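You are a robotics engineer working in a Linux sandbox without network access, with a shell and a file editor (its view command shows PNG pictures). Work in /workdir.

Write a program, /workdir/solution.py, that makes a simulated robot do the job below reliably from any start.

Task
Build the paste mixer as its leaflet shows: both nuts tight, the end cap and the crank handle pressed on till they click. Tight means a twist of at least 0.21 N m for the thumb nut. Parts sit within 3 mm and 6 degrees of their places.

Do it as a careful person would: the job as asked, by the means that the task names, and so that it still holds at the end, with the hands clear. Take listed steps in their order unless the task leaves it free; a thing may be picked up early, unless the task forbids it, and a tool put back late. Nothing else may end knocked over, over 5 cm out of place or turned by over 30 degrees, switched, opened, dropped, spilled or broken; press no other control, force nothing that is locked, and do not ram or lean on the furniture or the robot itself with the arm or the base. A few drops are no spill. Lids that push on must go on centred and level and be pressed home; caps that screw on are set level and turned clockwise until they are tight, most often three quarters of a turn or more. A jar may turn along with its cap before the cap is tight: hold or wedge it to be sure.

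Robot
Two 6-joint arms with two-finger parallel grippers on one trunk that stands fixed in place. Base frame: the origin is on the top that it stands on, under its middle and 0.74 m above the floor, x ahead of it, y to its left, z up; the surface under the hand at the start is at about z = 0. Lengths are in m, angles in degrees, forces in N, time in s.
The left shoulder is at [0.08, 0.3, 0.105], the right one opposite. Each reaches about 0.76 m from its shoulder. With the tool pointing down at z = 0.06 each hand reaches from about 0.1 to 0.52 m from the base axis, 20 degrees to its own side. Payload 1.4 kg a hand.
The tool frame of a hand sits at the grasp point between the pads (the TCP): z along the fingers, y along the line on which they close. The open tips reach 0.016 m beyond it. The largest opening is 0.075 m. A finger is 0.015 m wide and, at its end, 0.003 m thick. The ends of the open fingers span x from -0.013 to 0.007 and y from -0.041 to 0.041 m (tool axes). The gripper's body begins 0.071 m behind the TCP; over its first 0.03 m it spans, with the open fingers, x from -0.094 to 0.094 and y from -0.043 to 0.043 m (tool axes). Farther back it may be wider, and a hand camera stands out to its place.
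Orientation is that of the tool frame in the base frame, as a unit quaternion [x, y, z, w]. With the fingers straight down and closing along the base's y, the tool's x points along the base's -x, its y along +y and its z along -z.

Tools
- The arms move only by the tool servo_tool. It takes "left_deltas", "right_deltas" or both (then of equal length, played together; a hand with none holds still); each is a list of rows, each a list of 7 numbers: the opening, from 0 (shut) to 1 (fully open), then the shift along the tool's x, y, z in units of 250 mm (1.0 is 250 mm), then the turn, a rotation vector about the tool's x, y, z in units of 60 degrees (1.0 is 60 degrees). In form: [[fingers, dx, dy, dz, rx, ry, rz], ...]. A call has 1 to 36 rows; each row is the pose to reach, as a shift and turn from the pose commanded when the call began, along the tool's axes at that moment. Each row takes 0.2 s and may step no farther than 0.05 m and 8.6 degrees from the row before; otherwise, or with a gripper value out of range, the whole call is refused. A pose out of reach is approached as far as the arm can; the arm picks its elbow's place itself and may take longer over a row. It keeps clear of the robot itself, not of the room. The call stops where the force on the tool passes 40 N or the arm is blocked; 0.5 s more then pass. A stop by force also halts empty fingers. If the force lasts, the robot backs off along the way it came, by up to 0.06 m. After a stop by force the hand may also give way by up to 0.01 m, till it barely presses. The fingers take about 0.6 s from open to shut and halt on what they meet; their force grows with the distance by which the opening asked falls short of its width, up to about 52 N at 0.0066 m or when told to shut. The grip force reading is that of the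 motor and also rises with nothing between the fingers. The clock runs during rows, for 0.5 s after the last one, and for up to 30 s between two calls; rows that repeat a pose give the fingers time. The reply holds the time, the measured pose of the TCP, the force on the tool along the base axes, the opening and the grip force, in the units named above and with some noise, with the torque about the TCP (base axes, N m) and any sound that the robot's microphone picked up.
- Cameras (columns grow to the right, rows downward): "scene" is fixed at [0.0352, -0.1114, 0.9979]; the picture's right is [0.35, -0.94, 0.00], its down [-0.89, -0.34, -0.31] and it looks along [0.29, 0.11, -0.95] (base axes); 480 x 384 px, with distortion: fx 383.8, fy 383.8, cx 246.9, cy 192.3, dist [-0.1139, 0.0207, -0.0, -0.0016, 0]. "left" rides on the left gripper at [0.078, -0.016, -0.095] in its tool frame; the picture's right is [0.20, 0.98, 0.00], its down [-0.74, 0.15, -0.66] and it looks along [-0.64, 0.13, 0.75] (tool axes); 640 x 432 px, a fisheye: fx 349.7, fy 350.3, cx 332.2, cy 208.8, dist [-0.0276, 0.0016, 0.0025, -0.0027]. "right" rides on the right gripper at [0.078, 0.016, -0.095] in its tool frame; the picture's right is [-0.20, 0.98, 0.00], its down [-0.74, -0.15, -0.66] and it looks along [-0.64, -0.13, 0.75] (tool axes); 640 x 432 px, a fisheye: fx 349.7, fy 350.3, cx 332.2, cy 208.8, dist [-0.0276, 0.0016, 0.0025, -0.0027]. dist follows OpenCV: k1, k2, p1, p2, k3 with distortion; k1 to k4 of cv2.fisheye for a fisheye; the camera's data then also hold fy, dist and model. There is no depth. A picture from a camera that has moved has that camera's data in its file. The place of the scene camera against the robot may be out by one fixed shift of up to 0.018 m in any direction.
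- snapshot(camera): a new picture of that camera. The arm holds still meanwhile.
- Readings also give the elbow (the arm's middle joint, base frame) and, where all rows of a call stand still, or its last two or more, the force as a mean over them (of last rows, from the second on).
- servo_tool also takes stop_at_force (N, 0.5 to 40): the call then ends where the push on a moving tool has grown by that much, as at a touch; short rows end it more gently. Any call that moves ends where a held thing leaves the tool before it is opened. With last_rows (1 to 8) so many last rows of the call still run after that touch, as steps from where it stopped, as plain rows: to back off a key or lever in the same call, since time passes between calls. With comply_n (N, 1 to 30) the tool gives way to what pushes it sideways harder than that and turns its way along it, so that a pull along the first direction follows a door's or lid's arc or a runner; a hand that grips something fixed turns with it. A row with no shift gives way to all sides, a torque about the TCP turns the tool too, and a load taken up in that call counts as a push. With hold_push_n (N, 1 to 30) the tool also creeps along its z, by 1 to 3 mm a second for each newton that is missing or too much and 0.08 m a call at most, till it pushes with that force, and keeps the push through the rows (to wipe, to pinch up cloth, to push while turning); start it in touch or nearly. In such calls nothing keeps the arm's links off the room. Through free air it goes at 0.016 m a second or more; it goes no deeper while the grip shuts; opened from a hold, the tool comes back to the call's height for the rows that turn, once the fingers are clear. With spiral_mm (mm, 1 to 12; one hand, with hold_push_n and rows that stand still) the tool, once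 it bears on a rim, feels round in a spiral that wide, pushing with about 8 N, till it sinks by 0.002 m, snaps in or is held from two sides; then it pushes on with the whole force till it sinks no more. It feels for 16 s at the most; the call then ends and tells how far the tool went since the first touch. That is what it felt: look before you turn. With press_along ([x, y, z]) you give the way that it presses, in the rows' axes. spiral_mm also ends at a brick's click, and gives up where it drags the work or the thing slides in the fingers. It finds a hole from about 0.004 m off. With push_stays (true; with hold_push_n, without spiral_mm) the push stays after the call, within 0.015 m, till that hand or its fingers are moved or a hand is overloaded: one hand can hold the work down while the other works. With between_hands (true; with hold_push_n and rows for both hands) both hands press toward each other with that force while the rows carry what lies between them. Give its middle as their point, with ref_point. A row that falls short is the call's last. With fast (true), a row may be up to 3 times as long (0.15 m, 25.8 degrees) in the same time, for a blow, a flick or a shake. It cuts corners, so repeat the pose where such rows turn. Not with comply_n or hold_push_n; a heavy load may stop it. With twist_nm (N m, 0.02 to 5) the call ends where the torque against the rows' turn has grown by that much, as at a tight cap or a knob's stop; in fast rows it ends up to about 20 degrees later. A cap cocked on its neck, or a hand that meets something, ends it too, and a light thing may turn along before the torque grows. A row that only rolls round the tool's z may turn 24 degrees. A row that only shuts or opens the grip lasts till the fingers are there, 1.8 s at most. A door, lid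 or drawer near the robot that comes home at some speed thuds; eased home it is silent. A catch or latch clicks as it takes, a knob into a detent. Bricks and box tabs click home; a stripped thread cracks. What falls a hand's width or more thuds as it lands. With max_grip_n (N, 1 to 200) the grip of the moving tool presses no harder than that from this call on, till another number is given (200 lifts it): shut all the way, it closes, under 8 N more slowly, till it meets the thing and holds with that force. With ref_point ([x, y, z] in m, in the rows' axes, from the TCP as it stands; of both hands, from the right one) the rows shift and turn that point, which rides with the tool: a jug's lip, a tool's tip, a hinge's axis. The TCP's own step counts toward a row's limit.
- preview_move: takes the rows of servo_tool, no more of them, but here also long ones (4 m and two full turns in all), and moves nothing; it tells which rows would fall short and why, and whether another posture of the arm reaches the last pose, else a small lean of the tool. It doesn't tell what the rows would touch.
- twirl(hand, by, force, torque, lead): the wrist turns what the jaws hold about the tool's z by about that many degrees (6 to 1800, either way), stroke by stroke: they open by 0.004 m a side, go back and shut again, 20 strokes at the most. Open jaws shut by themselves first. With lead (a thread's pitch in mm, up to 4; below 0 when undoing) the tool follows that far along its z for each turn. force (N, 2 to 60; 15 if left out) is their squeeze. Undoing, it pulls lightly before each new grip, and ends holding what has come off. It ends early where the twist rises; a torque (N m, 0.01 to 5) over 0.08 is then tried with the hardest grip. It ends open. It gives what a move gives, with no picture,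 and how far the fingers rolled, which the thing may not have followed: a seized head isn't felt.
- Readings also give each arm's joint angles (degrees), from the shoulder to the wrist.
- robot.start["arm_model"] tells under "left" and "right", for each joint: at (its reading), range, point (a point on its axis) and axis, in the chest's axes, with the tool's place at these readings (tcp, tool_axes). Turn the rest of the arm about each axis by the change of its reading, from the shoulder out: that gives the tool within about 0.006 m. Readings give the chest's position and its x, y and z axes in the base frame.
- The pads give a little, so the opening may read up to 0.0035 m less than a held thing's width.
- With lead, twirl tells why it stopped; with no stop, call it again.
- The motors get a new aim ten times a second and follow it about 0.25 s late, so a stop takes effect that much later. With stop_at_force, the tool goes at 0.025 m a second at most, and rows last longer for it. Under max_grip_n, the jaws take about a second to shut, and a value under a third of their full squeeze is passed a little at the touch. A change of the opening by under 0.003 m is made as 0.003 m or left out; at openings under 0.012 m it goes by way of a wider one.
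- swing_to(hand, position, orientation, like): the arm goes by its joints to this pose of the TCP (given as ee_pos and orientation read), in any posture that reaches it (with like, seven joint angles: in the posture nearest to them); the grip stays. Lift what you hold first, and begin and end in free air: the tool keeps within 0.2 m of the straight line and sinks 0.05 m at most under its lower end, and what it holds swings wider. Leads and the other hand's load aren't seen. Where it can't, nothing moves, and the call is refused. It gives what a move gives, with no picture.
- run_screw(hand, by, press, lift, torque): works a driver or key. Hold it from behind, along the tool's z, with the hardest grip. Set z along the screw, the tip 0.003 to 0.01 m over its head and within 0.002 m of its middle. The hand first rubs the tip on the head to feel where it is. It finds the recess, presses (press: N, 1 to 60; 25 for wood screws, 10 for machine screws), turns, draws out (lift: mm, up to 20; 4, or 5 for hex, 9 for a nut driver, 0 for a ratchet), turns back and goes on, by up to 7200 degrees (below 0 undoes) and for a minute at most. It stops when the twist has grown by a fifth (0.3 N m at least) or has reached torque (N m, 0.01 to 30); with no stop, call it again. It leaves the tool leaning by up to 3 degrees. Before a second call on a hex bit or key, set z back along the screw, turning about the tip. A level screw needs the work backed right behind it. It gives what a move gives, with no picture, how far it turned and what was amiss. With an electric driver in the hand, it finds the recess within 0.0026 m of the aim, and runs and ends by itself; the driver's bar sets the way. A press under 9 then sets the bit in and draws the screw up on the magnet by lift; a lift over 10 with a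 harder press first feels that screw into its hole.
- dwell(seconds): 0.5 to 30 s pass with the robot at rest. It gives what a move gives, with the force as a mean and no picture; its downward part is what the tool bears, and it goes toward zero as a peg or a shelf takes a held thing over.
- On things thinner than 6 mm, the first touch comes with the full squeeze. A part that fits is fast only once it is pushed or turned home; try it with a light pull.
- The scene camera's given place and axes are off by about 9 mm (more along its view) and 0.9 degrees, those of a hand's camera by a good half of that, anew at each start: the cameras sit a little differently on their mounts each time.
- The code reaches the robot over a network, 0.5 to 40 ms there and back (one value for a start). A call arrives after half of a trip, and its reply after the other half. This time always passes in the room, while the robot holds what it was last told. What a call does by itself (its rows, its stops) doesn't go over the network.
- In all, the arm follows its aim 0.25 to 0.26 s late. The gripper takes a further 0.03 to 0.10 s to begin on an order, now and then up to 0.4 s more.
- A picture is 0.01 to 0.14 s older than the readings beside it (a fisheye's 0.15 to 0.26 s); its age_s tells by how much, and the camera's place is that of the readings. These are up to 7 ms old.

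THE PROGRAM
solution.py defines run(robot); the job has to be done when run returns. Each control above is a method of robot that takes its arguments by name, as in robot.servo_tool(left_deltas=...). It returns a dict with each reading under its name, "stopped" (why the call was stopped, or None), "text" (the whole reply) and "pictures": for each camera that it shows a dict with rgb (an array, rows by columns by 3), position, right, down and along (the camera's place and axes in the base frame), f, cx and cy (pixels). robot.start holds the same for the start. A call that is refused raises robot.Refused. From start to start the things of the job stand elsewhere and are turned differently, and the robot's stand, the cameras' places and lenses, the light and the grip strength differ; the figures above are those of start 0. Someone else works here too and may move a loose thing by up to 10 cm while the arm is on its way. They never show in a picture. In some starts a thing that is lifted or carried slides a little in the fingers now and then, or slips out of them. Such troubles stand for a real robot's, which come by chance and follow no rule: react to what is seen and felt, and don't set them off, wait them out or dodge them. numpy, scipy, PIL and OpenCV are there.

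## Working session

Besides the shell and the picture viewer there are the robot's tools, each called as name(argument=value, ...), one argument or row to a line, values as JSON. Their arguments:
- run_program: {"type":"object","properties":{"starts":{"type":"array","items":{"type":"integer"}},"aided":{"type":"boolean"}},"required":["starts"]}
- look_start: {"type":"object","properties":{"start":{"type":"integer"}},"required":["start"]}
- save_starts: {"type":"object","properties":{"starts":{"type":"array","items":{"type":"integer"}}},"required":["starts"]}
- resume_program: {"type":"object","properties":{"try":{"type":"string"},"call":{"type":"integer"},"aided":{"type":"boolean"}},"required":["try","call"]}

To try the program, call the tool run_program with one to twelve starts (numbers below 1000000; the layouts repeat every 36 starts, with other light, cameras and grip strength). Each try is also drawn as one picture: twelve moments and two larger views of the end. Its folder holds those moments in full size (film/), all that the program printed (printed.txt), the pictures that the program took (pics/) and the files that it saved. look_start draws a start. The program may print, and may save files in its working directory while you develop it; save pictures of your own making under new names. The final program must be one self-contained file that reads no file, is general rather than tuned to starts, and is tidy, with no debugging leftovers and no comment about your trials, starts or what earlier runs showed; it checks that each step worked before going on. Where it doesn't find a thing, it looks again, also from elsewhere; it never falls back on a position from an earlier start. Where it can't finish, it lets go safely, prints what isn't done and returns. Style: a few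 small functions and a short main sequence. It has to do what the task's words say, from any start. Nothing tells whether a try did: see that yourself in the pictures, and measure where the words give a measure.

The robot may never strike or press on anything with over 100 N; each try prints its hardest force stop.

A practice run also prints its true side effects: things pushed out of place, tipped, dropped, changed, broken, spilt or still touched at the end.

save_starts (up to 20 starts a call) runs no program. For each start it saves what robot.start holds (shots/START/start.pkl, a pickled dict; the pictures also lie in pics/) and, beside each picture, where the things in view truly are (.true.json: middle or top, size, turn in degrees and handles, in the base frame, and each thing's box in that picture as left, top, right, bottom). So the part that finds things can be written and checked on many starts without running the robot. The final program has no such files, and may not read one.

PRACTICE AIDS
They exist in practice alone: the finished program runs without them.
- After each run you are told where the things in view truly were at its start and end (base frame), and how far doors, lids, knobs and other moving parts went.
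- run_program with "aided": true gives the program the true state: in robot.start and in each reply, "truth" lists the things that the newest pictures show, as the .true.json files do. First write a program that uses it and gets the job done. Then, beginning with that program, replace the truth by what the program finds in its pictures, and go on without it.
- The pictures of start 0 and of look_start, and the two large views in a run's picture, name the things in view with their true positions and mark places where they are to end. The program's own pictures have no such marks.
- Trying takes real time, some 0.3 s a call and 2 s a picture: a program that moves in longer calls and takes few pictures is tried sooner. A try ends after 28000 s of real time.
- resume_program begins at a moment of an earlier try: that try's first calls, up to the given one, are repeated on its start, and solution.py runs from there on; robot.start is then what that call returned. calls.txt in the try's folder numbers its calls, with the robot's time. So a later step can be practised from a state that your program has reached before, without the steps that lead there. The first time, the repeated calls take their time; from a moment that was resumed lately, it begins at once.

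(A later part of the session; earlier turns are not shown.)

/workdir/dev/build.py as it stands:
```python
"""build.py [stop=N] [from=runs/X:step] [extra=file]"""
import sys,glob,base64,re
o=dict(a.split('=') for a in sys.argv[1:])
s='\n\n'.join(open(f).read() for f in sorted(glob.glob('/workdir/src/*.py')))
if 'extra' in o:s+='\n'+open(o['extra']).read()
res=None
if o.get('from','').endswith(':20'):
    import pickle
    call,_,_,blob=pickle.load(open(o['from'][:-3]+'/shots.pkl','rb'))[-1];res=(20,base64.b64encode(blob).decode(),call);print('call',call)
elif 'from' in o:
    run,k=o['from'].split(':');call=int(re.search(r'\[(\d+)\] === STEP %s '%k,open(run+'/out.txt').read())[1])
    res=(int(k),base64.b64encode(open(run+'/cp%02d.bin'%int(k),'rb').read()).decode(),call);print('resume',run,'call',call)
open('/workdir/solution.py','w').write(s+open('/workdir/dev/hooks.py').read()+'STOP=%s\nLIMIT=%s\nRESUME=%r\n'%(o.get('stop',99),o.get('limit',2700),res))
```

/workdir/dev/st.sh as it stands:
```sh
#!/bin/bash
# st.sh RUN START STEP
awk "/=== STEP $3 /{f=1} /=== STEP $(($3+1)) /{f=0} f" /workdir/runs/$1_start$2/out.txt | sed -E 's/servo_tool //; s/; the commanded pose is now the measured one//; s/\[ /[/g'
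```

run_program(
  starts=[413,414,415,416,417,418,419,420,421,422,423,424],
)

```text
start 413: the program ran to its end; ended at 1420 s after 1212 calls; force stops 0; side effects: none; picture: runs/053_start413/film.png
truly, at the start (base frame, m): mixer base middle [0.355, 0.13, 0.066], turned -90.0 degrees; mixer bowl middle [0.222, 0.466, 0.024], turned 5.0 degrees; gear deck middle [0.409, 0.443, 0.025], turned -94.0 degrees; gear cover middle [0.491, 0.437, 0.015], turned -94.0 degrees; long sleeve middle [0.191, 0.053, 0.028], turned 32.0 degrees; short sleeve middle [0.23, 0.118, 0.015], turned 79.0 degrees; beater middle [0.159, -0.11, 0.013], turned 161.0 degrees; small gear middle [0.485, 0.235, 0.01], turned 110.0 degrees; long sleeve middle [0.513, 0.113, 0.028], turned -111.0 degrees; short sleeve middle [0.259, 0.036, 0.015], turned -11.0 degrees; beater middle [0.491, -0.004, 0.013], turned -110.0 degrees; small gear middle [0.283, -0.062, 0.01], turned -119.0 degrees; drive gear middle [0.57, -0.172, 0.035], turned -32.0 degrees; crank arm middle [0.395, -0.167, 0.015], turned -161.0 degrees; thumb nut middle [0.169, 0.193, 0.007], turned 113.0 degrees; thumb nut middle [0.307, 0.321, 0.007], turned 48.0 degrees
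truly, at the end (base frame, m): mixer base middle [0.355, 0.13, 0.066], turned -90.0 degrees; mixer bowl middle [0.355, 0.131, 0.04], turned -113.0 degrees; gear deck middle [0.355, 0.13, 0.085], turned -90.0 degrees; gear cover middle [0.355, 0.13, 0.11], turned -90.0 degrees; long sleeve middle [0.355, 0.026, 0.044], turned 92.0 degrees; long sleeve middle [0.355, 0.234, 0.044], turned -111.0 degrees; drive gear middle [0.355, 0.068, 0.121], turned 0.0 degrees; crank arm middle [0.355, 0.045, 0.148], turned -90.0 degrees; thumb nut middle [0.355, 0.026, 0.12], turned -114.0 degrees; thumb nut middle [0.355, 0.234, 0.12], turned -35.0 degrees; crank handle middle [0.355, 0.021, 0.156], turned 172.0 degrees; end cap middle [0.355, 0.066, 0.153], turned 125.0 degrees; column middle [0.265, -0.435, 0.024], turned -90.0 degrees; boiler middle [0.27, -0.54, 0.033], turned -90.0 degrees; dome middle [0.365, -0.455, 0.029], turned -90.0 degrees; petal basket middle [0.375, -0.55, 0.025], turned -90.0 degrees
Setback: the cover is not in the fingers
Setback: the nut sits badly in the fingers
The paste mixer is built.

start 414: the program ran to its end; ended at 1296 s after 1136 calls; force stops 0; side effects: none; picture: runs/053_start414/film.png
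truly, at the start (base frame, m): mixer base middle [0.355, 0.33, 0.066], turned -90.0 degrees; mixer bowl middle [0.15, 0.49, 0.024], turned 24.0 degrees; gear deck middle [0.368, 0.609, 0.025], turned -80.0 degrees; gear cover middle [0.449, 0.624, 0.015], turned -80.0 degrees; long sleeve middle [0.236, 0.121, 0.028], turned -56.0 degrees; short sleeve middle [0.34, 0.126, 0.015], turned 169.0 degrees; beater middle [0.11, 0.163, 0.013], turned 65.0 degrees; small gear middle [0.099, 0.061, 0.01], turned -19.0 degrees; long sleeve middle [0.275, 0.51, 0.028], turned -133.0 degrees; short sleeve middle [0.26, 0.443, 0.015], turned 79.0 degrees; beater middle [0.584, 0.063, 0.013], turned -40.0 degrees; small gear middle [0.236, 0.316, 0.01], turned -113.0 degrees; bush middle [0.319, 0.081, 0.004], turned -35.0 degrees; drive gear middle [0.283, 0.001, 0.035], turned -63.0 degrees; crank arm middle [0.487, 0.408, 0.015], turned 138.0 degrees; thumb nut middle [0.226, 0.242, 0.007], turned -15.0 degrees
truly, at the end (base frame, m): mixer base middle [0.355, 0.33, 0.066], turned -90.0 degrees; mixer bowl middle [0.355, 0.33, 0.04], turned 54.0 degrees; gear deck middle [0.355, 0.33, 0.085], turned -90.0 degrees; gear cover middle [0.355, 0.331, 0.11], turned -90.0 degrees; drive gear middle [0.355, 0.269, 0.12], turned 2.0 degrees; crank arm middle [0.355, 0.247, 0.148], turned -88.0 degrees; thumb nut middle [0.355, 0.226, 0.12], turned 9.0 degrees; thumb nut middle [0.355, 0.434, 0.12], turned 25.0 degrees; crank handle middle [0.356, 0.223, 0.157], turned 2.0 degrees; boiler middle [0.27, -0.34, 0.033], turned -90.0 degrees; column middle [0.265, -0.235, 0.024], turned -90.0 degrees; petal basket middle [0.375, -0.35, 0.025], turned -90.0 degrees; dome middle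 [0.365, -0.255, 0.029], turned -90.0 degrees; swan neck middle [0.465, -0.28, 0.058], turned -90.0 degrees; neck block middle [0.465, -0.295, 0.025], turned -90.0 degrees; plate rest middle [0.408, 0.616, 0.006], turned -80.0 degrees
Setback: the handle was not where it had been seen
The paste mixer is built.

start 415: the program ran to its end; ended at 1648 s after 1448 calls; force stops 0; side effects: none; picture: runs/053_start415/film.png
truly, at the start (base frame, m): mixer base middle [0.337, -0.013, 0.066], turned -87.0 degrees; mixer bowl middle [0.245, 0.307, 0.024], turned -125.0 degrees; gear deck middle [0.42, 0.258, 0.025], turned -90.0 degrees; gear cover middle [0.502, 0.258, 0.015], turned -90.0 degrees; long sleeve middle [0.123, 0.177, 0.028], turned -178.0 degrees; short sleeve middle [0.162, 0.175, 0.015], turned 95.0 degrees; beater middle [0.182, 0.031, 0.013], turned -72.0 degrees; small gear middle [0.113, -0.112, 0.01], turned 9.0 degrees; long sleeve middle [0.238, -0.013, 0.028], turned -156.0 degrees; short sleeve middle [0.184, -0.188, 0.015], turned 21.0 degrees; beater middle [0.371, -0.243, 0.013], turned 59.0 degrees; small gear middle [0.168, -0.285, 0.01], turned -84.0 degrees; bush middle [0.345, -0.18, 0.004], turned 68.0 degrees; drive gear middle [0.517, -0.353, 0.035], turned -8.0 degrees; crank arm middle [0.518, -0.025, 0.015], turned 107.0 degrees; thumb nut middle [0.266, -0.308, 0.007], turned 164.0 degrees
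truly, at the end (base frame, m): mixer base middle [0.337, -0.014, 0.066], turned -87.0 degrees; mixer bowl middle [0.336, -0.014, 0.04], turned 131.0 degrees; gear deck middle [0.337, -0.014, 0.085], turned -87.0 degrees; gear cover middle [0.337, -0.013, 0.11], turned -87.0 degrees; long sleeve middle [0.343, -0.117, 0.044], turned 50.0 degrees; short sleeve middle [0.332, 0.091, 0.093], turned 84.0 degrees; beater middle [0.337, 0.004, 0.064], turned 64.0 degrees; small gear middle [0.337, -0.032, 0.095], turned 89.0 degrees; long sleeve middle [0.332, 0.091, 0.044], turned -153.0 degrees; short sleeve middle [0.342, -0.118, 0.093], turned 129.0 degrees; beater middle [0.338, -0.032, 0.064], turned 1.0 degrees; small gear middle [0.337, 0.004, 0.095], turned -18.0 degrees; bush middle [0.34, -0.075, 0.082], turned 178.0 degrees; drive gear middle [0.34, -0.075, 0.12], turned 1.0 degrees; crank arm middle [0.341, -0.096, 0.148], turned -90.0 degrees; thumb nut middle [0.332, 0.09, 0.12], turned 143.0 degrees
Setback: the cap does not go down
The paste mixer is built.

start 416: the program ran to its end; ended at 1282 s after 1151 calls; force stops 0; side effects: none; picture: runs/053_start416/film.png
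truly, at the start (base frame, m): mixer base middle [0.314, 0.124, 0.066], turned -77.0 degrees; mixer bowl middle [0.236, 0.47, 0.024], turned -81.0 degrees; gear deck middle [0.409, 0.398, 0.025], turned -91.0 degrees; gear cover middle [0.491, 0.397, 0.015], turned -91.0 degrees; long sleeve middle [0.34, 0.468, 0.028], turned 150.0 degrees; short sleeve middle [0.453, 0.104, 0.015], turned 32.0 degrees; beater middle [0.202, -0.267, 0.013], turned 18.0 degrees; small gear middle [0.533, -0.172, 0.01], turned -60.0 degrees; long sleeve middle [0.305, -0.061, 0.028], turned 161.0 degrees; short sleeve middle [0.5, 0.069, 0.015], turned 172.0 degrees; beater middle [0.288, -0.145, 0.013], turned -5.0 degrees; small gear middle [0.414, -0.249, 0.01], turned -46.0 degrees; drive gear middle [0.046, -0.109, 0.035], turned 32.0 degrees; crank arm middle [0.482, 0.2, 0.015], turned -117.0 degrees; thumb nut middle [0.152, 0.091, 0.007], turned 176.0 degrees; thumb nut middle [0.186, 0.144, 0.007], turned 162.0 degrees
truly, at the end (base frame, m): mixer base middle [0.314, 0.124, 0.066], turned -77.0 degrees; mixer bowl middle [0.314, 0.123, 0.04], turned 156.0 degrees; gear deck middle [0.314, 0.124, 0.085], turned -77.0 degrees; gear cover middle [0.314, 0.123, 0.11], turned -77.0 degrees; long sleeve middle [0.291, 0.225, 0.044], turned 58.0 degrees; short sleeve middle [0.291, 0.225, 0.093], turned 46.0 degrees; beater middle [0.318, 0.106, 0.064], turned 131.0 degrees; small gear middle [0.318, 0.106, 0.095], turned -57.0 degrees; long sleeve middle [0.338, 0.022, 0.044], turned 159.0 degrees; short sleeve middle [0.338, 0.022, 0.093], turned 140.0 degrees; beater middle [0.31, 0.142, 0.064], turned 163.0 degrees; small gear middle [0.309, 0.143, 0.095], turned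 -17.0 degrees; drive gear middle [0.328, 0.063, 0.121], turned 103.0 degrees; crank arm middle [0.333, 0.04, 0.148], turned -77.0 degrees; thumb nut middle [0.337, 0.022, 0.12], turned 137.0 degrees; thumb nut middle [0.291, 0.225, 0.12], turned -116.0 degrees
The paste mixer is built.

start 417: the program ran to its end; ended at 1203 s after 1088 calls; force stops 0; side effects: none; picture: runs/053_start417/film.png
truly, at the start (base frame, m): mixer base middle [0.324, 0.064, 0.066], turned -88.0 degrees; mixer bowl middle [0.28, 0.364, 0.024], turned -23.0 degrees; gear deck middle [0.402, 0.349, 0.025], turned -92.0 degrees; gear cover middle [0.484, 0.346, 0.015], turned -92.0 degrees; long sleeve middle [0.243, 0.255, 0.028], turned 30.0 degrees; beater middle [0.446, 0.116, 0.013], turned 96.0 degrees; small gear middle [0.353, -0.162, 0.01], turned -173.0 degrees; long sleeve middle [0.256, -0.136, 0.028], turned 38.0 degrees; short sleeve middle [0.175, 0.001, 0.015], turned 26.0 degrees; beater middle [0.186, -0.318, 0.013], turned -30.0 degrees; small gear middle [0.588, -0.117, 0.01], turned 100.0 degrees; bush middle [0.309, -0.243, 0.004], turned -40.0 degrees; drive gear middle [0.368, -0.25, 0.035], turned -14.0 degrees; crank arm middle [0.475, 0.179, 0.015], turned -101.0 degrees; thumb nut middle [0.468, 0.043, 0.007], turned -25.0 degrees; crank handle middle [0.396, -0.329, 0.011], turned -131.0 degrees
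truly, at the end (base frame, m): mixer base middle [0.324, 0.064, 0.066], turned -88.0 degrees; mixer bowl middle [0.325, 0.065, 0.04], turned -123.0 degrees; gear deck middle [0.324, 0.065, 0.085], turned -88.0 degrees; gear cover middle [0.324, 0.065, 0.11], turned -88.0 degrees; long sleeve middle [0.321, 0.168, 0.044], turned -28.0 degrees; short sleeve middle [0.328, -0.039, 0.093], turned -58.0 degrees; small gear middle [0.324, 0.046, 0.095], turned -133.0 degrees; long sleeve middle [0.328, -0.04, 0.044], turned 39.0 degrees; short sleeve middle [0.32, 0.168, 0.093], turned 73.0 degrees; small gear middle [0.322, 0.083, 0.095], turned 152.0 degrees; drive gear middle [0.326, 0.003, 0.121], turned 91.0 degrees; crank arm middle [0.327, -0.02, 0.148], turned -89.0 degrees; thumb nut middle [0.328, -0.04, 0.12], turned 117.0 degrees; thumb nut middle [0.32, 0.168, 0.12], turned -31.0 degrees; crank handle middle [0.327, -0.043, 0.156], turned 164.0 degrees; end cap middle [0.327, 0.002, 0.153], turned -127.0 degrees
The paste mixer is built.

start 418: the program ran to its end; ended at 1388 s after 1190 calls; force stops 0; side effects: none; picture: runs/053_start418/film.png
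truly, at the start (base frame, m): mixer base middle [0.318, -0.073, 0.066], turned -77.0 degrees; mixer bowl middle [0.155, 0.142, 0.024], turned -6.0 degrees; gear deck middle [0.4, 0.211, 0.025], turned -95.0 degrees; gear cover middle [0.482, 0.204, 0.015], turned -95.0 degrees; long sleeve middle [0.507, -0.078, 0.028], turned -7.0 degrees; beater middle [0.504, -0.193, 0.013], turned -179.0 degrees; small gear middle [0.45, 0.032, 0.01], turned 177.0 degrees; long sleeve middle [0.175, 0.016, 0.028], turned -88.0 degrees; short sleeve middle [0.096, -0.149, 0.015], turned -5.0 degrees; beater middle [0.499, -0.411, 0.013], turned 19.0 degrees; small gear middle [0.573, -0.307, 0.01], turned 16.0 degrees; drive gear middle [0.226, -0.332, 0.035], turned -101.0 degrees; crank arm middle [0.384, -0.286, 0.015], turned -22.0 degrees; thumb nut middle [0.311, -0.302, 0.007], turned -2.0 degrees; thumb nut middle [0.315, -0.474, 0.007], turned 39.0 degrees; crank handle middle [0.446, -0.19, 0.011], turned -145.0 degrees
truly, at the end (base frame, m): mixer base middle [0.318, -0.073, 0.066], turned -77.0 degrees; mixer bowl middle [0.317, -0.074, 0.04], turned -132.0 degrees; gear deck middle [0.319, -0.073, 0.085], turned -77.0 degrees; gear cover middle [0.318, -0.073, 0.11], turned -77.0 degrees; long sleeve middle [0.342, -0.174, 0.044], turned -8.0 degrees; short sleeve middle [0.295, 0.028, 0.093], turned -152.0 degrees; beater middle [0.315, -0.055, 0.064], turned 102.0 degrees; small gear middle [0.323, -0.09, 0.095], turned 175.0 degrees; long sleeve middle [0.295, 0.028, 0.044], turned -76.0 degrees; short sleeve middle [0.341, -0.174, 0.093], turned -142.0 degrees; beater middle [0.323, -0.091, 0.064], turned 88.0 degrees; small gear middle [0.316, -0.055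, 0.095], turned 12.0 degrees; drive gear middle [0.332, -0.134, 0.121], turned 16.0 degrees; crank arm middle [0.338, -0.155, 0.148], turned -74.0 degrees; thumb nut middle [0.295, 0.029, 0.12], turned -13.0 degrees; thumb nut middle [0.341, -0.174, 0.12], turned 75.0 degrees
Setback: the bowl was not where it had been seen
The paste mixer is built.

start 419: the program ran to its end; ended at 1246 s after 1108 calls; force stops 0; side effects: none; picture: runs/053_start419/film.png
truly, at the start (base frame, m): mixer base middle [0.324, 0.003, 0.066], turned -91.0 degrees; mixer bowl middle [0.181, 0.199, 0.024], turned -179.0 degrees; gear deck middle [0.323, 0.342, 0.013], turned -85.0 degrees; gear cover middle [0.486, 0.323, 0.015], turned -90.0 degrees; long sleeve middle [0.49, 0.121, 0.028], turned -123.0 degrees; short sleeve middle [0.194, -0.042, 0.015], turned 110.0 degrees; beater middle [0.494, -0.018, 0.013], turned 21.0 degrees; small gear middle [0.467, -0.328, 0.01], turned 111.0 degrees; long sleeve middle [0.221, 0.084, 0.028], turned 121.0 degrees; short sleeve middle [0.445, 0.165, 0.015], turned -75.0 degrees; beater middle [0.395, -0.193, 0.013], turned -21.0 degrees; small gear middle [0.49, -0.103, 0.01], turned 58.0 degrees; drive gear middle [0.385, -0.41, 0.035], turned -37.0 degrees; crank arm middle [0.037, -0.114, 0.015], turned -57.0 degrees; thumb nut middle [0.163, 0.017, 0.007], turned -81.0 degrees; thumb nut middle [0.287, -0.211, 0.007], turned 8.0 degrees
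truly, at the end (base frame, m): mixer base middle [0.324, 0.003, 0.066], turned -91.0 degrees; mixer bowl middle [0.324, 0.003, 0.04], turned 135.0 degrees; gear deck middle [0.325, 0.003, 0.085], turned -91.0 degrees; gear cover middle [0.324, 0.003, 0.11], turned -91.0 degrees; long sleeve middle [0.322, -0.101, 0.044], turned -156.0 degrees; short sleeve middle [0.322, -0.101, 0.093], turned 108.0 degrees; small gear middle [0.324, 0.022, 0.095], turned 179.0 degrees; small gear middle [0.324, -0.014, 0.095], turned 75.0 degrees; drive gear middle [0.323, -0.059, 0.121], turned 0.0 degrees; crank arm middle [0.323, -0.081, 0.148], turned -90.0 degrees; thumb nut middle [0.326, 0.107, 0.12], turned -73.0 degrees; thumb nut middle [0.322, -0.101, 0.12], turned 60.0 degrees; crank handle middle [0.323, -0.105, 0.156], turned 163.0 degrees; end cap middle [0.323, -0.06, 0.153], turned 161.0 degrees; column middle [0.265, -0.535, 0.024], turned -90.0 degrees; dome middle [0.365, -0.555, 0.029], turned -90.0 degrees
The paste mixer is built.

start 420: the program ran to its end; ended at 2978 s after 2418 calls; force stops 0; side effects: none; picture: runs/053_start420/film.png
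truly, at the start (base frame, m): mixer base middle [0.367, 0.421, 0.066], turned -93.0 degrees; mixer bowl middle [0.167, 0.637, 0.024], turned -130.0 degrees; gear deck middle [0.381, 0.728, 0.024], turned -72.0 degrees; gear cover middle [0.491, 0.724, 0.015], turned -92.0 degrees; long sleeve middle [0.245, 0.239, 0.028], turned 34.0 degrees; short sleeve middle [0.294, 0.214, 0.015], turned 36.0 degrees; beater middle [0.227, 0.324, 0.013], turned -172.0 degrees; small gear middle [0.131, 0.18, 0.01], turned 57.0 degrees; long sleeve middle [0.47, 0.409, 0.028], turned -39.0 degrees; short sleeve middle [0.239, 0.466, 0.015], turned -134.0 degrees; beater middle [0.45, 0.007, 0.013], turned -116.0 degrees; small gear middle [0.087, 0.425, 0.01], turned 69.0 degrees; bush middle [0.546, 0.098, 0.004], turned -41.0 degrees; drive gear middle [0.228, 0.043, 0.035], turned 59.0 degrees; crank arm middle [0.374, 0.105, 0.015], turned 55.0 degrees; thumb nut middle [0.187, 0.244, 0.007], turned 0.0 degrees
truly, at the end (base frame, m): mixer base middle [0.367, 0.421, 0.066], turned -93.0 degrees; mixer bowl middle [0.368, 0.421, 0.04], turned -148.0 degrees; gear deck middle [0.368, 0.421, 0.085], turned -93.0 degrees; gear cover middle [0.367, 0.422, 0.11], turned -93.0 degrees; long sleeve middle [0.363, 0.318, 0.044], turned 17.0 degrees; short sleeve middle [0.362, 0.317, 0.093], turned -56.0 degrees; small gear middle [0.369, 0.44, 0.095], turned 46.0 degrees; short sleeve middle [0.372, 0.525, 0.093], turned 163.0 degrees; small gear middle [0.366, 0.403, 0.095], turned 17.0 degrees; bush middle [0.365, 0.36, 0.082], turned 11.0 degrees; drive gear middle [0.364, 0.36, 0.12], turned -159.0 degrees; crank arm middle [0.372, 0.34, 0.148], turned -69.0 degrees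; thumb nut middle [0.362, 0.317, 0.12], turned -146.0 degrees; thumb nut middle [0.372, 0.525, 0.12], turned -69.0 degrees; crank handle middle [0.344, 0.27, 0.016], turned -83.0 degrees; end cap middle [0.364, 0.36, 0.153], turned -43.0 degrees
Setback: the small gear cannot reach its place in this grip
Setback: the handle has not stayed in its place
Setback: the handle has not stayed in its place
Setback: the handle has not stayed in its place
Setback: the handle has not stayed in its place
Setback: the handle has not stayed in its place
Setback: the handle is nowhere to be seen
Setback: the handle is nowhere to be seen
Setback: the handle is nowhere to be seen
Setback: the handle is nowhere to be seen
Setback: the handle is nowhere to be seen
Not done: the handle and all that follows it.

start 421: the program ran to its end; ended at 1350 s after 1182 calls; force stops 0; side effects: none; picture: runs/053_start421/film.png
truly, at the start (base frame, m): mixer base middle [0.355, -0.02, 0.066], turned -90.0 degrees; mixer bowl middle [0.188, 0.275, 0.024], turned -177.0 degrees; gear deck middle [0.338, 0.285, 0.025], turned -92.0 degrees; gear cover middle [0.42, 0.282, 0.015], turned -92.0 degrees; long sleeve middle [0.217, 0.15, 0.028], turned 26.0 degrees; short sleeve middle [0.273, 0.152, 0.015], turned 61.0 degrees; beater middle [0.221, -0.255, 0.013], turned 124.0 degrees; small gear middle [0.175, -0.068, 0.01], turned -93.0 degrees; long sleeve middle [0.108, -0.073, 0.028], turned 23.0 degrees; short sleeve middle [0.351, -0.203, 0.015], turned -82.0 degrees; beater middle [0.157, -0.369, 0.013], turned 168.0 degrees; small gear middle [0.459, -0.389, 0.01], turned 79.0 degrees; bush middle [0.252, 0.07, 0.004], turned -166.0 degrees; drive gear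 middle [0.363, -0.331, 0.035], turned -61.0 degrees; crank arm middle [0.242, -0.15, 0.015], turned 79.0 degrees; thumb nut middle [0.134, 0.061, 0.007], turned 168.0 degrees
truly, at the end (base frame, m): mixer base middle [0.355, -0.02, 0.066], turned -90.0 degrees; mixer bowl middle [0.355, -0.02, 0.04], turned 60.0 degrees; gear deck middle [0.355, -0.019, 0.085], turned -90.0 degrees; gear cover middle [0.355, -0.02, 0.11], turned -90.0 degrees; long sleeve middle [0.355, 0.084, 0.044], turned 11.0 degrees; short sleeve middle [0.355, 0.084, 0.093], turned 31.0 degrees; beater middle [0.356, -0.001, 0.064], turned 119.0 degrees; small gear middle [0.356, -0.038, 0.095], turned -135.0 degrees; long sleeve middle [0.355, -0.124, 0.044], turned 142.0 degrees; short sleeve middle [0.355, -0.124, 0.093], turned -7.0 degrees; beater middle [0.356, -0.038, 0.064], turned 137.0 degrees; small gear middle [0.356, -0.001, 0.095], turned 119.0 degrees; drive gear middle [0.355, -0.082, 0.121], turned 0.0 degrees; crank arm middle [0.355, -0.104, 0.148], turned -90.0 degrees; thumb nut middle [0.355, -0.124, 0.12], turned 101.0 degrees; thumb nut middle [0.355, 0.084, 0.12], turned -71.0 degrees
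The paste mixer is built.

start 422: the program ran to its end; ended at 1338 s after 1180 calls; force stops 0; side effects: none; picture: runs/053_start422/film.png
truly, at the start (base frame, m): mixer base middle [0.362, 0.133, 0.066], turned -93.0 degrees; mixer bowl middle [0.169, 0.424, 0.024], turned -72.0 degrees; gear deck middle [0.413, 0.409, 0.025], turned -92.0 degrees; gear cover middle [0.495, 0.407, 0.015], turned -92.0 degrees; long sleeve middle [0.493, 0.095, 0.028], turned -10.0 degrees; short sleeve middle [0.506, 0.143, 0.015], turned 108.0 degrees; beater middle [0.32, -0.041, 0.013], turned -139.0 degrees; small gear middle [0.246, -0.215, 0.01], turned -129.0 degrees; short sleeve middle [0.257, 0.119, 0.015], turned -7.0 degrees; beater middle [0.47, -0.23, 0.013], turned 8.0 degrees; small gear middle [0.38, -0.351, 0.01], turned -55.0 degrees; bush middle [0.364, -0.179, 0.004], turned 177.0 degrees; drive gear middle [0.29, -0.119, 0.035], turned -80.0 degrees; crank arm middle [0.498, -0.021, 0.015], turned -29.0 degrees; thumb nut middle [0.149, 0.207, 0.007], turned -48.0 degrees; crank handle middle [0.436, -0.272, 0.011], turned -64.0 degrees
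truly, at the end (base frame, m): mixer base middle [0.362, 0.133, 0.066], turned -93.0 degrees; mixer bowl middle [0.361, 0.133, 0.04], turned 119.0 degrees; gear deck middle [0.362, 0.134, 0.085], turned -92.0 degrees; gear cover middle [0.362, 0.133, 0.11], turned -93.0 degrees; short sleeve middle [0.357, 0.03, 0.093], turned 90.0 degrees; beater middle [0.363, 0.152, 0.064], turned 117.0 degrees; small gear middle [0.362, 0.116, 0.095], turned -137.0 degrees; long sleeve middle [0.358, 0.029, 0.044], turned -83.0 degrees; short sleeve middle [0.367, 0.237, 0.093], turned 51.0 degrees; small gear middle [0.363, 0.152, 0.095], turned 27.0 degrees; drive gear middle [0.36, 0.072, 0.121], turned -91.0 degrees; crank arm middle [0.359, 0.049, 0.148], turned -91.0 degrees; thumb nut middle [0.357, 0.03, 0.12], turned -143.0 degrees; thumb nut middle [0.367, 0.237, 0.12], turned 2.0 degrees; crank handle middle [0.359, 0.025, 0.156], turned -130.0 degrees; end cap middle [0.36, 0.07, 0.153], turned 19.0 degrees
Setback: the small gear cannot reach its place in this grip
The paste mixer is built.

start 423: the program ran to its end; ended at 2218 s after 1694 calls; force stops 0; side effects: none; picture: runs/053_start423/film.png
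truly, at the start (base frame, m): mixer base middle [0.355, 0.13, 0.066], turned -90.0 degrees; mixer bowl middle [0.216, 0.399, 0.024], turned 58.0 degrees; gear deck middle [0.392, 0.399, 0.025], turned -88.0 degrees; gear cover middle [0.473, 0.403, 0.015], turned -88.0 degrees; long sleeve middle [0.305, -0.103, 0.028], turned 175.0 degrees; short sleeve middle [0.329, 0.335, 0.015], turned 79.0 degrees; beater middle [0.203, 0.085, 0.013], turned -167.0 degrees; small gear middle [0.389, -0.276, 0.01], turned -166.0 degrees; long sleeve middle [0.512, 0.058, 0.028], turned 93.0 degrees; short sleeve middle [0.382, -0.041, 0.015], turned 119.0 degrees; beater middle [0.38, -0.161, 0.013], turned -178.0 degrees; small gear middle [0.467, 0.113, 0.01], turned 5.0 degrees; bush middle [0.207, -0.078, 0.004], turned 119.0 degrees; drive gear middle [0.232, -0.257, 0.035], turned -164.0 degrees; crank arm middle [0.123, -0.081, 0.015], turned 30.0 degrees; thumb nut middle [0.105, 0.049, 0.007], turned -48.0 degrees
truly, at the end (base frame, m): mixer base middle [0.355, 0.13, 0.066], turned -90.0 degrees; mixer bowl middle [0.355, 0.13, 0.04], turned 30.0 degrees; gear deck middle [0.355, 0.131, 0.085], turned -90.0 degrees; gear cover middle [0.355, 0.13, 0.11], turned -90.0 degrees; long sleeve middle [0.355, 0.026, 0.044], turned -155.0 degrees; small gear middle [0.355, 0.149, 0.095], turned -90.0 degrees; long sleeve middle [0.355, 0.234, 0.044], turned 108.0 degrees; small gear middle [0.356, 0.113, 0.095], turned 45.0 degrees; drive gear middle [0.355, 0.07, 0.12], turned -91.0 degrees; crank arm middle [0.355, 0.048, 0.148], turned -91.0 degrees; thumb nut middle [0.355, 0.234, 0.12], turned -23.0 degrees; thumb nut middle [0.355, 0.026, 0.12], turned -103.0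 degrees; crank handle middle [0.628, -0.053, 0.011], turned -128.0 degrees; end cap middle [0.355, 0.07, 0.153], turned -85.0 degrees; column middle [0.265, -0.435, 0.024], turned -90.0 degrees; boiler middle [0.27, -0.54, 0.033], turned -90.0 degrees
Setback: the small gear cannot reach its place in this grip
Setback: the cap was not where it had been seen
Setback: the handle is not in the fingers
Setback: no grip reaches the handle
Setback: no grip reaches the handle
Setback: something is in the arm's way
Setback: no grip reaches the handle
Setback: the handle is nowhere to be seen
Setback: no grip reaches the handle
Setback: no grip reaches the handle
Setback: no grip reaches the handle
Setback: no grip reaches the handle
Not done: the handle and all that follows it.

start 424: the program ran to its end; ended at 3793 s after 2947 calls; force stops 0; side effects: none; picture: runs/053_start424/film.png
truly, at the start (base frame, m): mixer base middle [0.412, 0.113, 0.066], turned 89.0 degrees; mixer bowl middle [0.271, 0.351, 0.024], turned -84.0 degrees; gear deck middle [0.411, 0.382, 0.025], turned -88.0 degrees; gear cover middle [0.493, 0.385, 0.015], turned -88.0 degrees; long sleeve middle [0.261, 0.222, 0.028], turned 59.0 degrees; beater middle [0.287, -0.213, 0.013], turned 28.0 degrees; small gear middle [0.167, 0.126, 0.01], turned 165.0 degrees; long sleeve middle [0.287, 0.016, 0.028], turned -5.0 degrees; short sleeve middle [0.07, 0.083, 0.015], turned 180.0 degrees; beater middle [0.397, -0.18, 0.013], turned 120.0 degrees; small gear middle [0.542, -0.133, 0.01], turned -124.0 degrees; bush middle [0.16, -0.108, 0.004], turned -171.0 degrees; drive gear middle [0.176, 0.033, 0.035], turned 80.0 degrees; crank arm middle [0.357, -0.098,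 0.015], turned 60.0 degrees; thumb nut middle [0.304, 0.138, 0.007], turned -164.0 degrees; thumb nut middle [0.248, -0.066, 0.007], turned -57.0 degrees
truly, at the end (base frame, m): mixer base middle [0.412, 0.113, 0.066], turned 89.0 degrees; mixer bowl middle [0.413, 0.113, 0.04], turned -116.0 degrees; gear deck middle [0.412, 0.114, 0.085], turned -91.0 degrees; gear cover middle [0.412, 0.114, 0.11], turned -91.0 degrees; small gear middle [0.412, 0.095, 0.095], turned -126.0 degrees; long sleeve middle [0.409, 0.009, 0.044], turned -36.0 degrees; short sleeve middle [0.409, 0.009, 0.093], turned 118.0 degrees; small gear middle [0.412, 0.132, 0.095], turned -154.0 degrees; drive gear middle [0.41, 0.052, 0.121], turned 77.0 degrees; crank arm middle [0.405, 0.03, 0.148], turned -103.0 degrees; thumb nut middle [0.414, 0.217, 0.12], turned -128.0 degrees; thumb nut middle [0.41, 0.009, 0.12], turned -82.0 degrees; crank handle middle [0.537, -0.033, 0.015], turned -167.0 degrees; end cap middle [0.41, 0.05, 0.153], turned 7.0 degrees; column middle [0.265, -0.435, 0.024], turned -90.0 degrees; boiler middle [0.27, -0.54, 0.033], turned -90.0 degrees
Setback: the small gear was not where it had been seen
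Setback: the arm does not reach so far
Setback: the handle does not go down
Setback: the handle is nowhere to be seen
Setback: the handle is nowhere to be seen
Setback: the handle is nowhere to be seen
Setback: the handle is nowhere to be seen
Setback: the handle is nowhere to be seen
Setback: the handle is nowhere to be seen
Setback: the handle is nowhere to be seen
Setback: the handle is nowhere to be seen
Setback: the handle is nowhere to be seen
Not done: the handle and all that follows it.
```

```bash
cd /workdir && python3 dev/build.py limit=3000 && df -h . | tail -1
```

```text
/dev/vda        252G   20G   62G  25% /
```

run_program(
  starts=[415,420,423,424],
  aided=true,
)

```text
start 415: the program ran to its end; ended at 1306 s after 1128 calls; force stops 0; side effects: none; picture: runs/054_start415/film.png
truly, at the start (base frame, m): mixer base middle [0.337, -0.013, 0.066], turned -87.0 degrees; mixer bowl middle [0.245, 0.307, 0.024], turned -125.0 degrees; gear deck middle [0.42, 0.258, 0.025], turned -90.0 degrees; gear cover middle [0.502, 0.258, 0.015], turned -90.0 degrees; long sleeve middle [0.123, 0.177, 0.028], turned -178.0 degrees; short sleeve middle [0.162, 0.175, 0.015], turned 95.0 degrees; beater middle [0.182, 0.031, 0.013], turned -72.0 degrees; small gear middle [0.113, -0.112, 0.01], turned 9.0 degrees; long sleeve middle [0.238, -0.013, 0.028], turned -156.0 degrees; short sleeve middle [0.184, -0.188, 0.015], turned 21.0 degrees; beater middle [0.371, -0.243, 0.013], turned 59.0 degrees; small gear middle [0.168, -0.285, 0.01], turned -84.0 degrees; bush middle [0.345, -0.18, 0.004], turned 68.0 degrees; drive gear middle [0.517, -0.353, 0.035], turned -8.0 degrees; crank arm middle [0.518, -0.025, 0.015], turned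 107.0 degrees; thumb nut middle [0.266, -0.308, 0.007], turned 164.0 degrees
truly, at the end (base frame, m): mixer base middle [0.337, -0.013, 0.066], turned -87.0 degrees; mixer bowl middle [0.337, -0.014, 0.04], turned 116.0 degrees; gear deck middle [0.337, -0.014, 0.085], turned -87.0 degrees; gear cover middle [0.338, -0.013, 0.11], turned -87.0 degrees; long sleeve middle [0.343, -0.117, 0.044], turned 50.0 degrees; beater middle [0.337, 0.004, 0.064], turned 63.0 degrees; small gear middle [0.339, -0.031, 0.095], turned 18.0 degrees; short sleeve middle [0.342, -0.117, 0.093], turned -20.0 degrees; beater middle [0.339, -0.032, 0.064], turned 108.0 degrees; small gear middle [0.337, 0.004, 0.095], turned -27.0 degrees; drive gear middle [0.341, -0.075, 0.12], turned 3.0 degrees; crank arm middle [0.342, -0.097, 0.148], turned -87.0 degrees; thumb nut middle [0.332, 0.09, 0.12], turned 142.0 degrees; thumb nut middle [0.343, -0.117, 0.12], turned -40.0 degrees; crank handle middle [0.343, -0.12, 0.157], turned -86.0 degrees; end cap middle [0.341, -0.076, 0.153], turned 133.0 degrees
The paste mixer is built.

start 420: the program ran to its end; ended at 1216 s after 1067 calls; force stops 0; side effects: none; picture: runs/054_start420/film.png
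truly, at the start (base frame, m): mixer base middle [0.367, 0.421, 0.066], turned -93.0 degrees; mixer bowl middle [0.167, 0.637, 0.024], turned -130.0 degrees; gear deck middle [0.381, 0.728, 0.024], turned -72.0 degrees; gear cover middle [0.491, 0.724, 0.015], turned -92.0 degrees; long sleeve middle [0.245, 0.239, 0.028], turned 34.0 degrees; short sleeve middle [0.294, 0.214, 0.015], turned 36.0 degrees; beater middle [0.227, 0.324, 0.013], turned -172.0 degrees; small gear middle [0.131, 0.18, 0.01], turned 57.0 degrees; long sleeve middle [0.47, 0.409, 0.028], turned -39.0 degrees; short sleeve middle [0.239, 0.466, 0.015], turned -134.0 degrees; beater middle [0.45, 0.007, 0.013], turned -116.0 degrees; small gear middle [0.087, 0.425, 0.01], turned 69.0 degrees; bush middle [0.546, 0.098, 0.004], turned -41.0 degrees; drive gear middle [0.228, 0.043, 0.035], turned 59.0 degrees; crank arm middle [0.374, 0.105, 0.015], turned 55.0 degrees; thumb nut middle [0.187, 0.244, 0.007], turned 0.0 degrees
truly, at the end (base frame, m): mixer base middle [0.367, 0.421, 0.066], turned -93.0 degrees; mixer bowl middle [0.368, 0.421, 0.04], turned -145.0 degrees; gear deck middle [0.368, 0.421, 0.085], turned -93.0 degrees; gear cover middle [0.367, 0.422, 0.11], turned -93.0 degrees; drive gear middle [0.365, 0.36, 0.12], turned -179.0 degrees; crank arm middle [0.365, 0.338, 0.148], turned -89.0 degrees; thumb nut middle [0.363, 0.317, 0.12], turned -144.0 degrees; thumb nut middle [0.372, 0.525, 0.12], turned -52.0 degrees; crank handle middle [0.365, 0.315, 0.157], turned -124.0 degrees; end cap middle [0.365, 0.36, 0.153], turned -153.0 degrees; boiler middle [0.27, -0.24, 0.033], turned -90.0 degrees; column middle [0.265, -0.135, 0.024], turned -90.0 degrees; petal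 basket middle [0.375, -0.25, 0.025], turned -90.0 degrees; dome middle [0.365, -0.155, 0.029], turned -90.0 degrees; flask middle [0.26, -0.645, 0.028], turned -90.0 degrees; swan neck middle [0.465, -0.18, 0.058], turned -90.0 degrees
The paste mixer is built.

start 423: the program ran to its end; ended at 1304 s after 1118 calls; force stops 0; side effects: none; picture: runs/054_start423/film.png
truly, at the start (base frame, m): mixer base middle [0.355, 0.13, 0.066], turned -90.0 degrees; mixer bowl middle [0.216, 0.399, 0.024], turned 58.0 degrees; gear deck middle [0.392, 0.399, 0.025], turned -88.0 degrees; gear cover middle [0.473, 0.403, 0.015], turned -88.0 degrees; long sleeve middle [0.305, -0.103, 0.028], turned 175.0 degrees; short sleeve middle [0.329, 0.335, 0.015], turned 79.0 degrees; beater middle [0.203, 0.085, 0.013], turned -167.0 degrees; small gear middle [0.389, -0.276, 0.01], turned -166.0 degrees; long sleeve middle [0.512, 0.058, 0.028], turned 93.0 degrees; short sleeve middle [0.382, -0.041, 0.015], turned 119.0 degrees; beater middle [0.38, -0.161, 0.013], turned -178.0 degrees; small gear middle [0.467, 0.113, 0.01], turned 5.0 degrees; bush middle [0.207, -0.078, 0.004], turned 119.0 degrees; drive gear middle [0.232, -0.257, 0.035], turned -164.0 degrees; crank arm middle [0.123, -0.081, 0.015], turned 30.0 degrees; thumb nut middle [0.105, 0.049, 0.007], turned -48.0 degrees
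truly, at the end (base frame, m): mixer base middle [0.355, 0.13, 0.066], turned -90.0 degrees; mixer bowl middle [0.355, 0.131, 0.04], turned 17.0 degrees; gear deck middle [0.355, 0.131, 0.085], turned -90.0 degrees; gear cover middle [0.355, 0.129, 0.11], turned -90.0 degrees; long sleeve middle [0.355, 0.026, 0.044], turned -155.0 degrees; small gear middle [0.356, 0.15, 0.095], turned -90.0 degrees; long sleeve middle [0.355, 0.234, 0.044], turned 108.0 degrees; small gear middle [0.355, 0.113, 0.095], turned 45.0 degrees; drive gear middle [0.355, 0.068, 0.121], turned -91.0 degrees; crank arm middle [0.355, 0.045, 0.148], turned -91.0 degrees; thumb nut middle [0.355, 0.234, 0.12], turned -26.0 degrees; thumb nut middle [0.355, 0.026, 0.12], turned -88.0 degrees; crank handle middle [0.355, 0.021, 0.156], turned -170.0 degrees; end cap middle [0.355, 0.066, 0.153], turned -88.0 degrees; column middle [0.265, -0.435, 0.024], turned -90.0 degrees; boiler middle [0.27, -0.54, 0.033], turned -90.0 degrees
Setback: no free way for the arm
Setback: the cap was not where it had been seen
The paste mixer is built.

start 424: the program ran to its end; ended at 2255 s after 1690 calls; force stops 0; side effects: none; picture: runs/054_start424/film.png
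truly, at the start (base frame, m): mixer base middle [0.412, 0.113, 0.066], turned 89.0 degrees; mixer bowl middle [0.271, 0.351, 0.024], turned -84.0 degrees; gear deck middle [0.411, 0.382, 0.025], turned -88.0 degrees; gear cover middle [0.493, 0.385, 0.015], turned -88.0 degrees; long sleeve middle [0.261, 0.222, 0.028], turned 59.0 degrees; beater middle [0.287, -0.213, 0.013], turned 28.0 degrees; small gear middle [0.167, 0.126, 0.01], turned 165.0 degrees; long sleeve middle [0.287, 0.016, 0.028], turned -5.0 degrees; short sleeve middle [0.07, 0.083, 0.015], turned 180.0 degrees; beater middle [0.397, -0.18, 0.013], turned 120.0 degrees; small gear middle [0.542, -0.133, 0.01], turned -124.0 degrees; bush middle [0.16, -0.108, 0.004], turned -171.0 degrees; drive gear middle [0.176, 0.033, 0.035], turned 80.0 degrees; crank arm middle [0.357, -0.098, 0.015], turned 60.0 degrees; thumb nut middle [0.304, 0.138, 0.007], turned -164.0 degrees; thumb nut middle [0.248, -0.066, 0.007], turned -57.0 degrees
truly, at the end (base frame, m): mixer base middle [0.412, 0.113, 0.066], turned 89.0 degrees; mixer bowl middle [0.312, 0.077, 0.029], turned -98.0 degrees; gear deck middle [0.505, 0.116, 0.02], turned -91.0 degrees; gear cover middle [0.493, 0.385, 0.015], turned -88.0 degrees; long sleeve middle [0.415, 0.217, 0.044], turned -151.0 degrees; short sleeve middle [0.161, 0.401, 0.015], turned 52.0 degrees; beater middle [0.287, -0.213, 0.013], turned 28.0 degrees; small gear middle [0.167, 0.126, 0.01], turned 165.0 degrees; long sleeve middle [0.41, 0.009, 0.044], turned -35.0 degrees; short sleeve middle [0.07, 0.083, 0.015], turned 180.0 degrees; beater middle [0.397, -0.18, 0.013], turned 120.0 degrees; small gear middle [0.542, -0.133, 0.01], turned -124.0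 degrees; bush middle [0.16, -0.108, 0.004], turned -171.0 degrees; drive gear middle [0.176, 0.033, 0.035], turned 80.0 degrees; crank arm middle [0.357, -0.098, 0.015], turned 60.0 degrees; thumb nut middle [0.3, 0.14, 0.007], turned -166.0 degrees
Setback: the deck is nowhere to be seen
Setback: the deck is nowhere to be seen
Setback: the deck is nowhere to be seen
Setback: the deck is nowhere to be seen
Setback: the deck is nowhere to be seen
Setback: the deck is nowhere to be seen
Setback: the deck is nowhere to be seen
Setback: the deck is nowhere to be seen
Setback: the deck is nowhere to be seen
Setback: the deck is nowhere to be seen
Not done: the deck and all that follows it.
```

```bash
cd /workdir; ls runs/053_start420 runs/053_start420/film; ls runs/053_start420/pics | grep png | sort -n | awk -F_ '$1>980' | head -120 | tr '\n' ' '; echo; dev/st.sh 054 424 3 | cut -c1-200 | head -30; dev/st.sh 054 424 2 | cut -c1-200 | tail -12
```

```text
runs/053_start420:
calls.txt
film
film.png
pics
printed.txt
solution.py

runs/053_start420/film:
00_0s.png
01_48s.png
02_143s.png
03_261s.png
04_491s.png
05_752s.png
06_1031s.png
07_1267s.png
08_1734s.png
09_2140s.png
10_2780s.png
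11_2978s.png
985_left.png 1001_left.png 1005_left.png 1008_left.png 1014_left.png 1018_left.png 1023_left.png 1030_left.png 1040_left.png 1043_left.png 1062_left.png 1066_left.png 1069_left.png 1073_left.png 1077_left.png 1081_left.png 1087_left.png 1103_left.png 1121_left.png 1139_left.png 1150_left.png 1153_left.png 1156_left.png 1159_left.png 1162_left.png 1165_left.png 1168_left.png 1171_left.png 1174_left.png 1177_left.png 1181_left.png 1184_left.png 1191_left.png 1195_left.png 1199_left.png 1205_left.png 1214_left.png 1217_left.png 1220_left.png 1223_left.png 1226_left.png 1229_left.png 1232_left.png 1235_left.png 1238_left.png 1241_left.png 1246_left.png 1249_left.png 1255_left.png 1259_left.png 1263_left.png 1269_left.png 1281_left.png 1284_left.png 1287_left.png 1290_left.png 1293_left.png 1296_left.png 1299_left.png 1302_left.png 1306_left.png 1309_left.png 1312_left.png 1315_left.png 1318_left.png 1321_left.png 1324_left.png 1327_left.png 1330_left.png 1333_left.png 1336_left.png 1339_left.png 1342_left.png 1345_left.png 1348_left.png 1351_left.png 1354_left.png 1357_left.png 1361_left.png 1364_left.png 1367_left.png 1370_left.png 1374_right.png 1377_right.png 1380_right.png 1383_right.png 1386_right.png 1389_right.png 1392_right.png 1395_right.png 1398_right.png 1401_right.png 1404_right.png 1407_right.png 1410_right.png 1413_right.png 1416_right.png 1419_right.png 1422_right.png 1427_left.png 1430_left.png 1433_left.png 1438_right.png 1441_right.png 1445_right.png 1449_right.png 1461_right.png 1466_left.png 1469_left.png 1475_left.png 1479_left.png 1483_left.png 1488_left.png 1500_left.png 1504_left.png 1507_left.png 1510_left.png 1513_left.png 1516_left.png 1519_left.png 
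[316] === STEP 3 deck t 378 real 362 cpu 51
[316] plan deck left cost 2.5 2 tilt 14 aside 0
[320] seen 0.91
[323] seen 0.91
[329] gripped deck width 53.7 off [-0.1 0.2 -0.9] | err [-3.7 -0.7 1.1] tilt 0/0 dyaw 0
[332] held 0.90 [-0.8 0. -0.1 0.4 -0.5 -0. ] w 53.7 mixer 0.73 | err [-2.5 -1.3 2.3] tilt 1/1 dyaw 0
[333] !! stopped in row 10 (left hand): the held thing left the tool
[334] !! stopped in row 1 (left hand): the held thing left the tool
[338] drift [-2.2 0.8 0.1 0.1 0.3 -0.1]
[339] after [-0.3 -0. 1.7 0.5 0.4 -0.1]
[347] FITTED deck 0.10 [4. 1.3 -0. -0.2 -0.1 -0.1] | err [8.6 -91.6 65. ] tilt 0/17 dyaw -0
[358] locate deck 0.0 (array([412.7, 108.7, 72. ]), False)
[368] locate deck 0.45 (array([504.8, 151.2, -3.4]), False)
[472] locate deck 0.41 (array([499.1, 153.2, 10. ]), False)
[472] SETBACK the deck is nowhere to be seen
[481] locate deck 0.46 (array([502.6, 155.7, -1.1]), False)
[491] locate deck 0.0 (array([502.6, 155.7, -1.1]), False)
[501] locate deck 0.47 (array([503.8, 149.6, -1.4]), False)
[605] locate deck 0.48 (array([501. , 153.1, 3.5]), False)
[605] SETBACK the deck is nowhere to be seen
[614] locate deck 0.37 (array([504.4, 151.1, -3.8]), False)
[624] locate deck 0.0 (array([504.4, 151.1, -3.8]), False)
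[635] locate deck 0.51 (array([504.7, 151.6, -4.3]), False)
[739] locate deck 0.45 (array([500.8, 154.4, 7.5]), False)
[739] SETBACK the deck is nowhere to be seen
[748] locate deck 0.48 (array([503. , 146.2, -2.4]), False)
[758] locate deck 0.0 (array([503. , 146.2, -2.4]), False)
[768] locate deck 0.5 (array([502.8, 147.7, -1. ]), False)
[872] locate deck 0.42 (array([500.5, 152.6, 6.2]), False)
[872] SETBACK the deck is nowhere to be seen
[292] push -1.7 0.5
[293] BOWL [1. 0.] -115.0 [412. 113.] 89.0 0
[293] push -2.3 -0.6
[298] RIM [1.7 0.5 0. ] | err [0.5 0.8 0. ] tilt 0/0
[298] shift the bowl right cost 0.3 tilt 40
[307] push 2.8 2.4
[308] BOWL [1. 1.] -115.0 [412. 113.] 89.0 0
[308] push 1.2 1.4
[309] push 0.2 0.6
[310] BOWL [0. 1.] -115.0 [412. 113.] 89.0 0
[310] push -0.4 -0.5
[316] RIM [1. -0.5 0. ] | err [1.9 0.6 0. ] tilt 0/0
```

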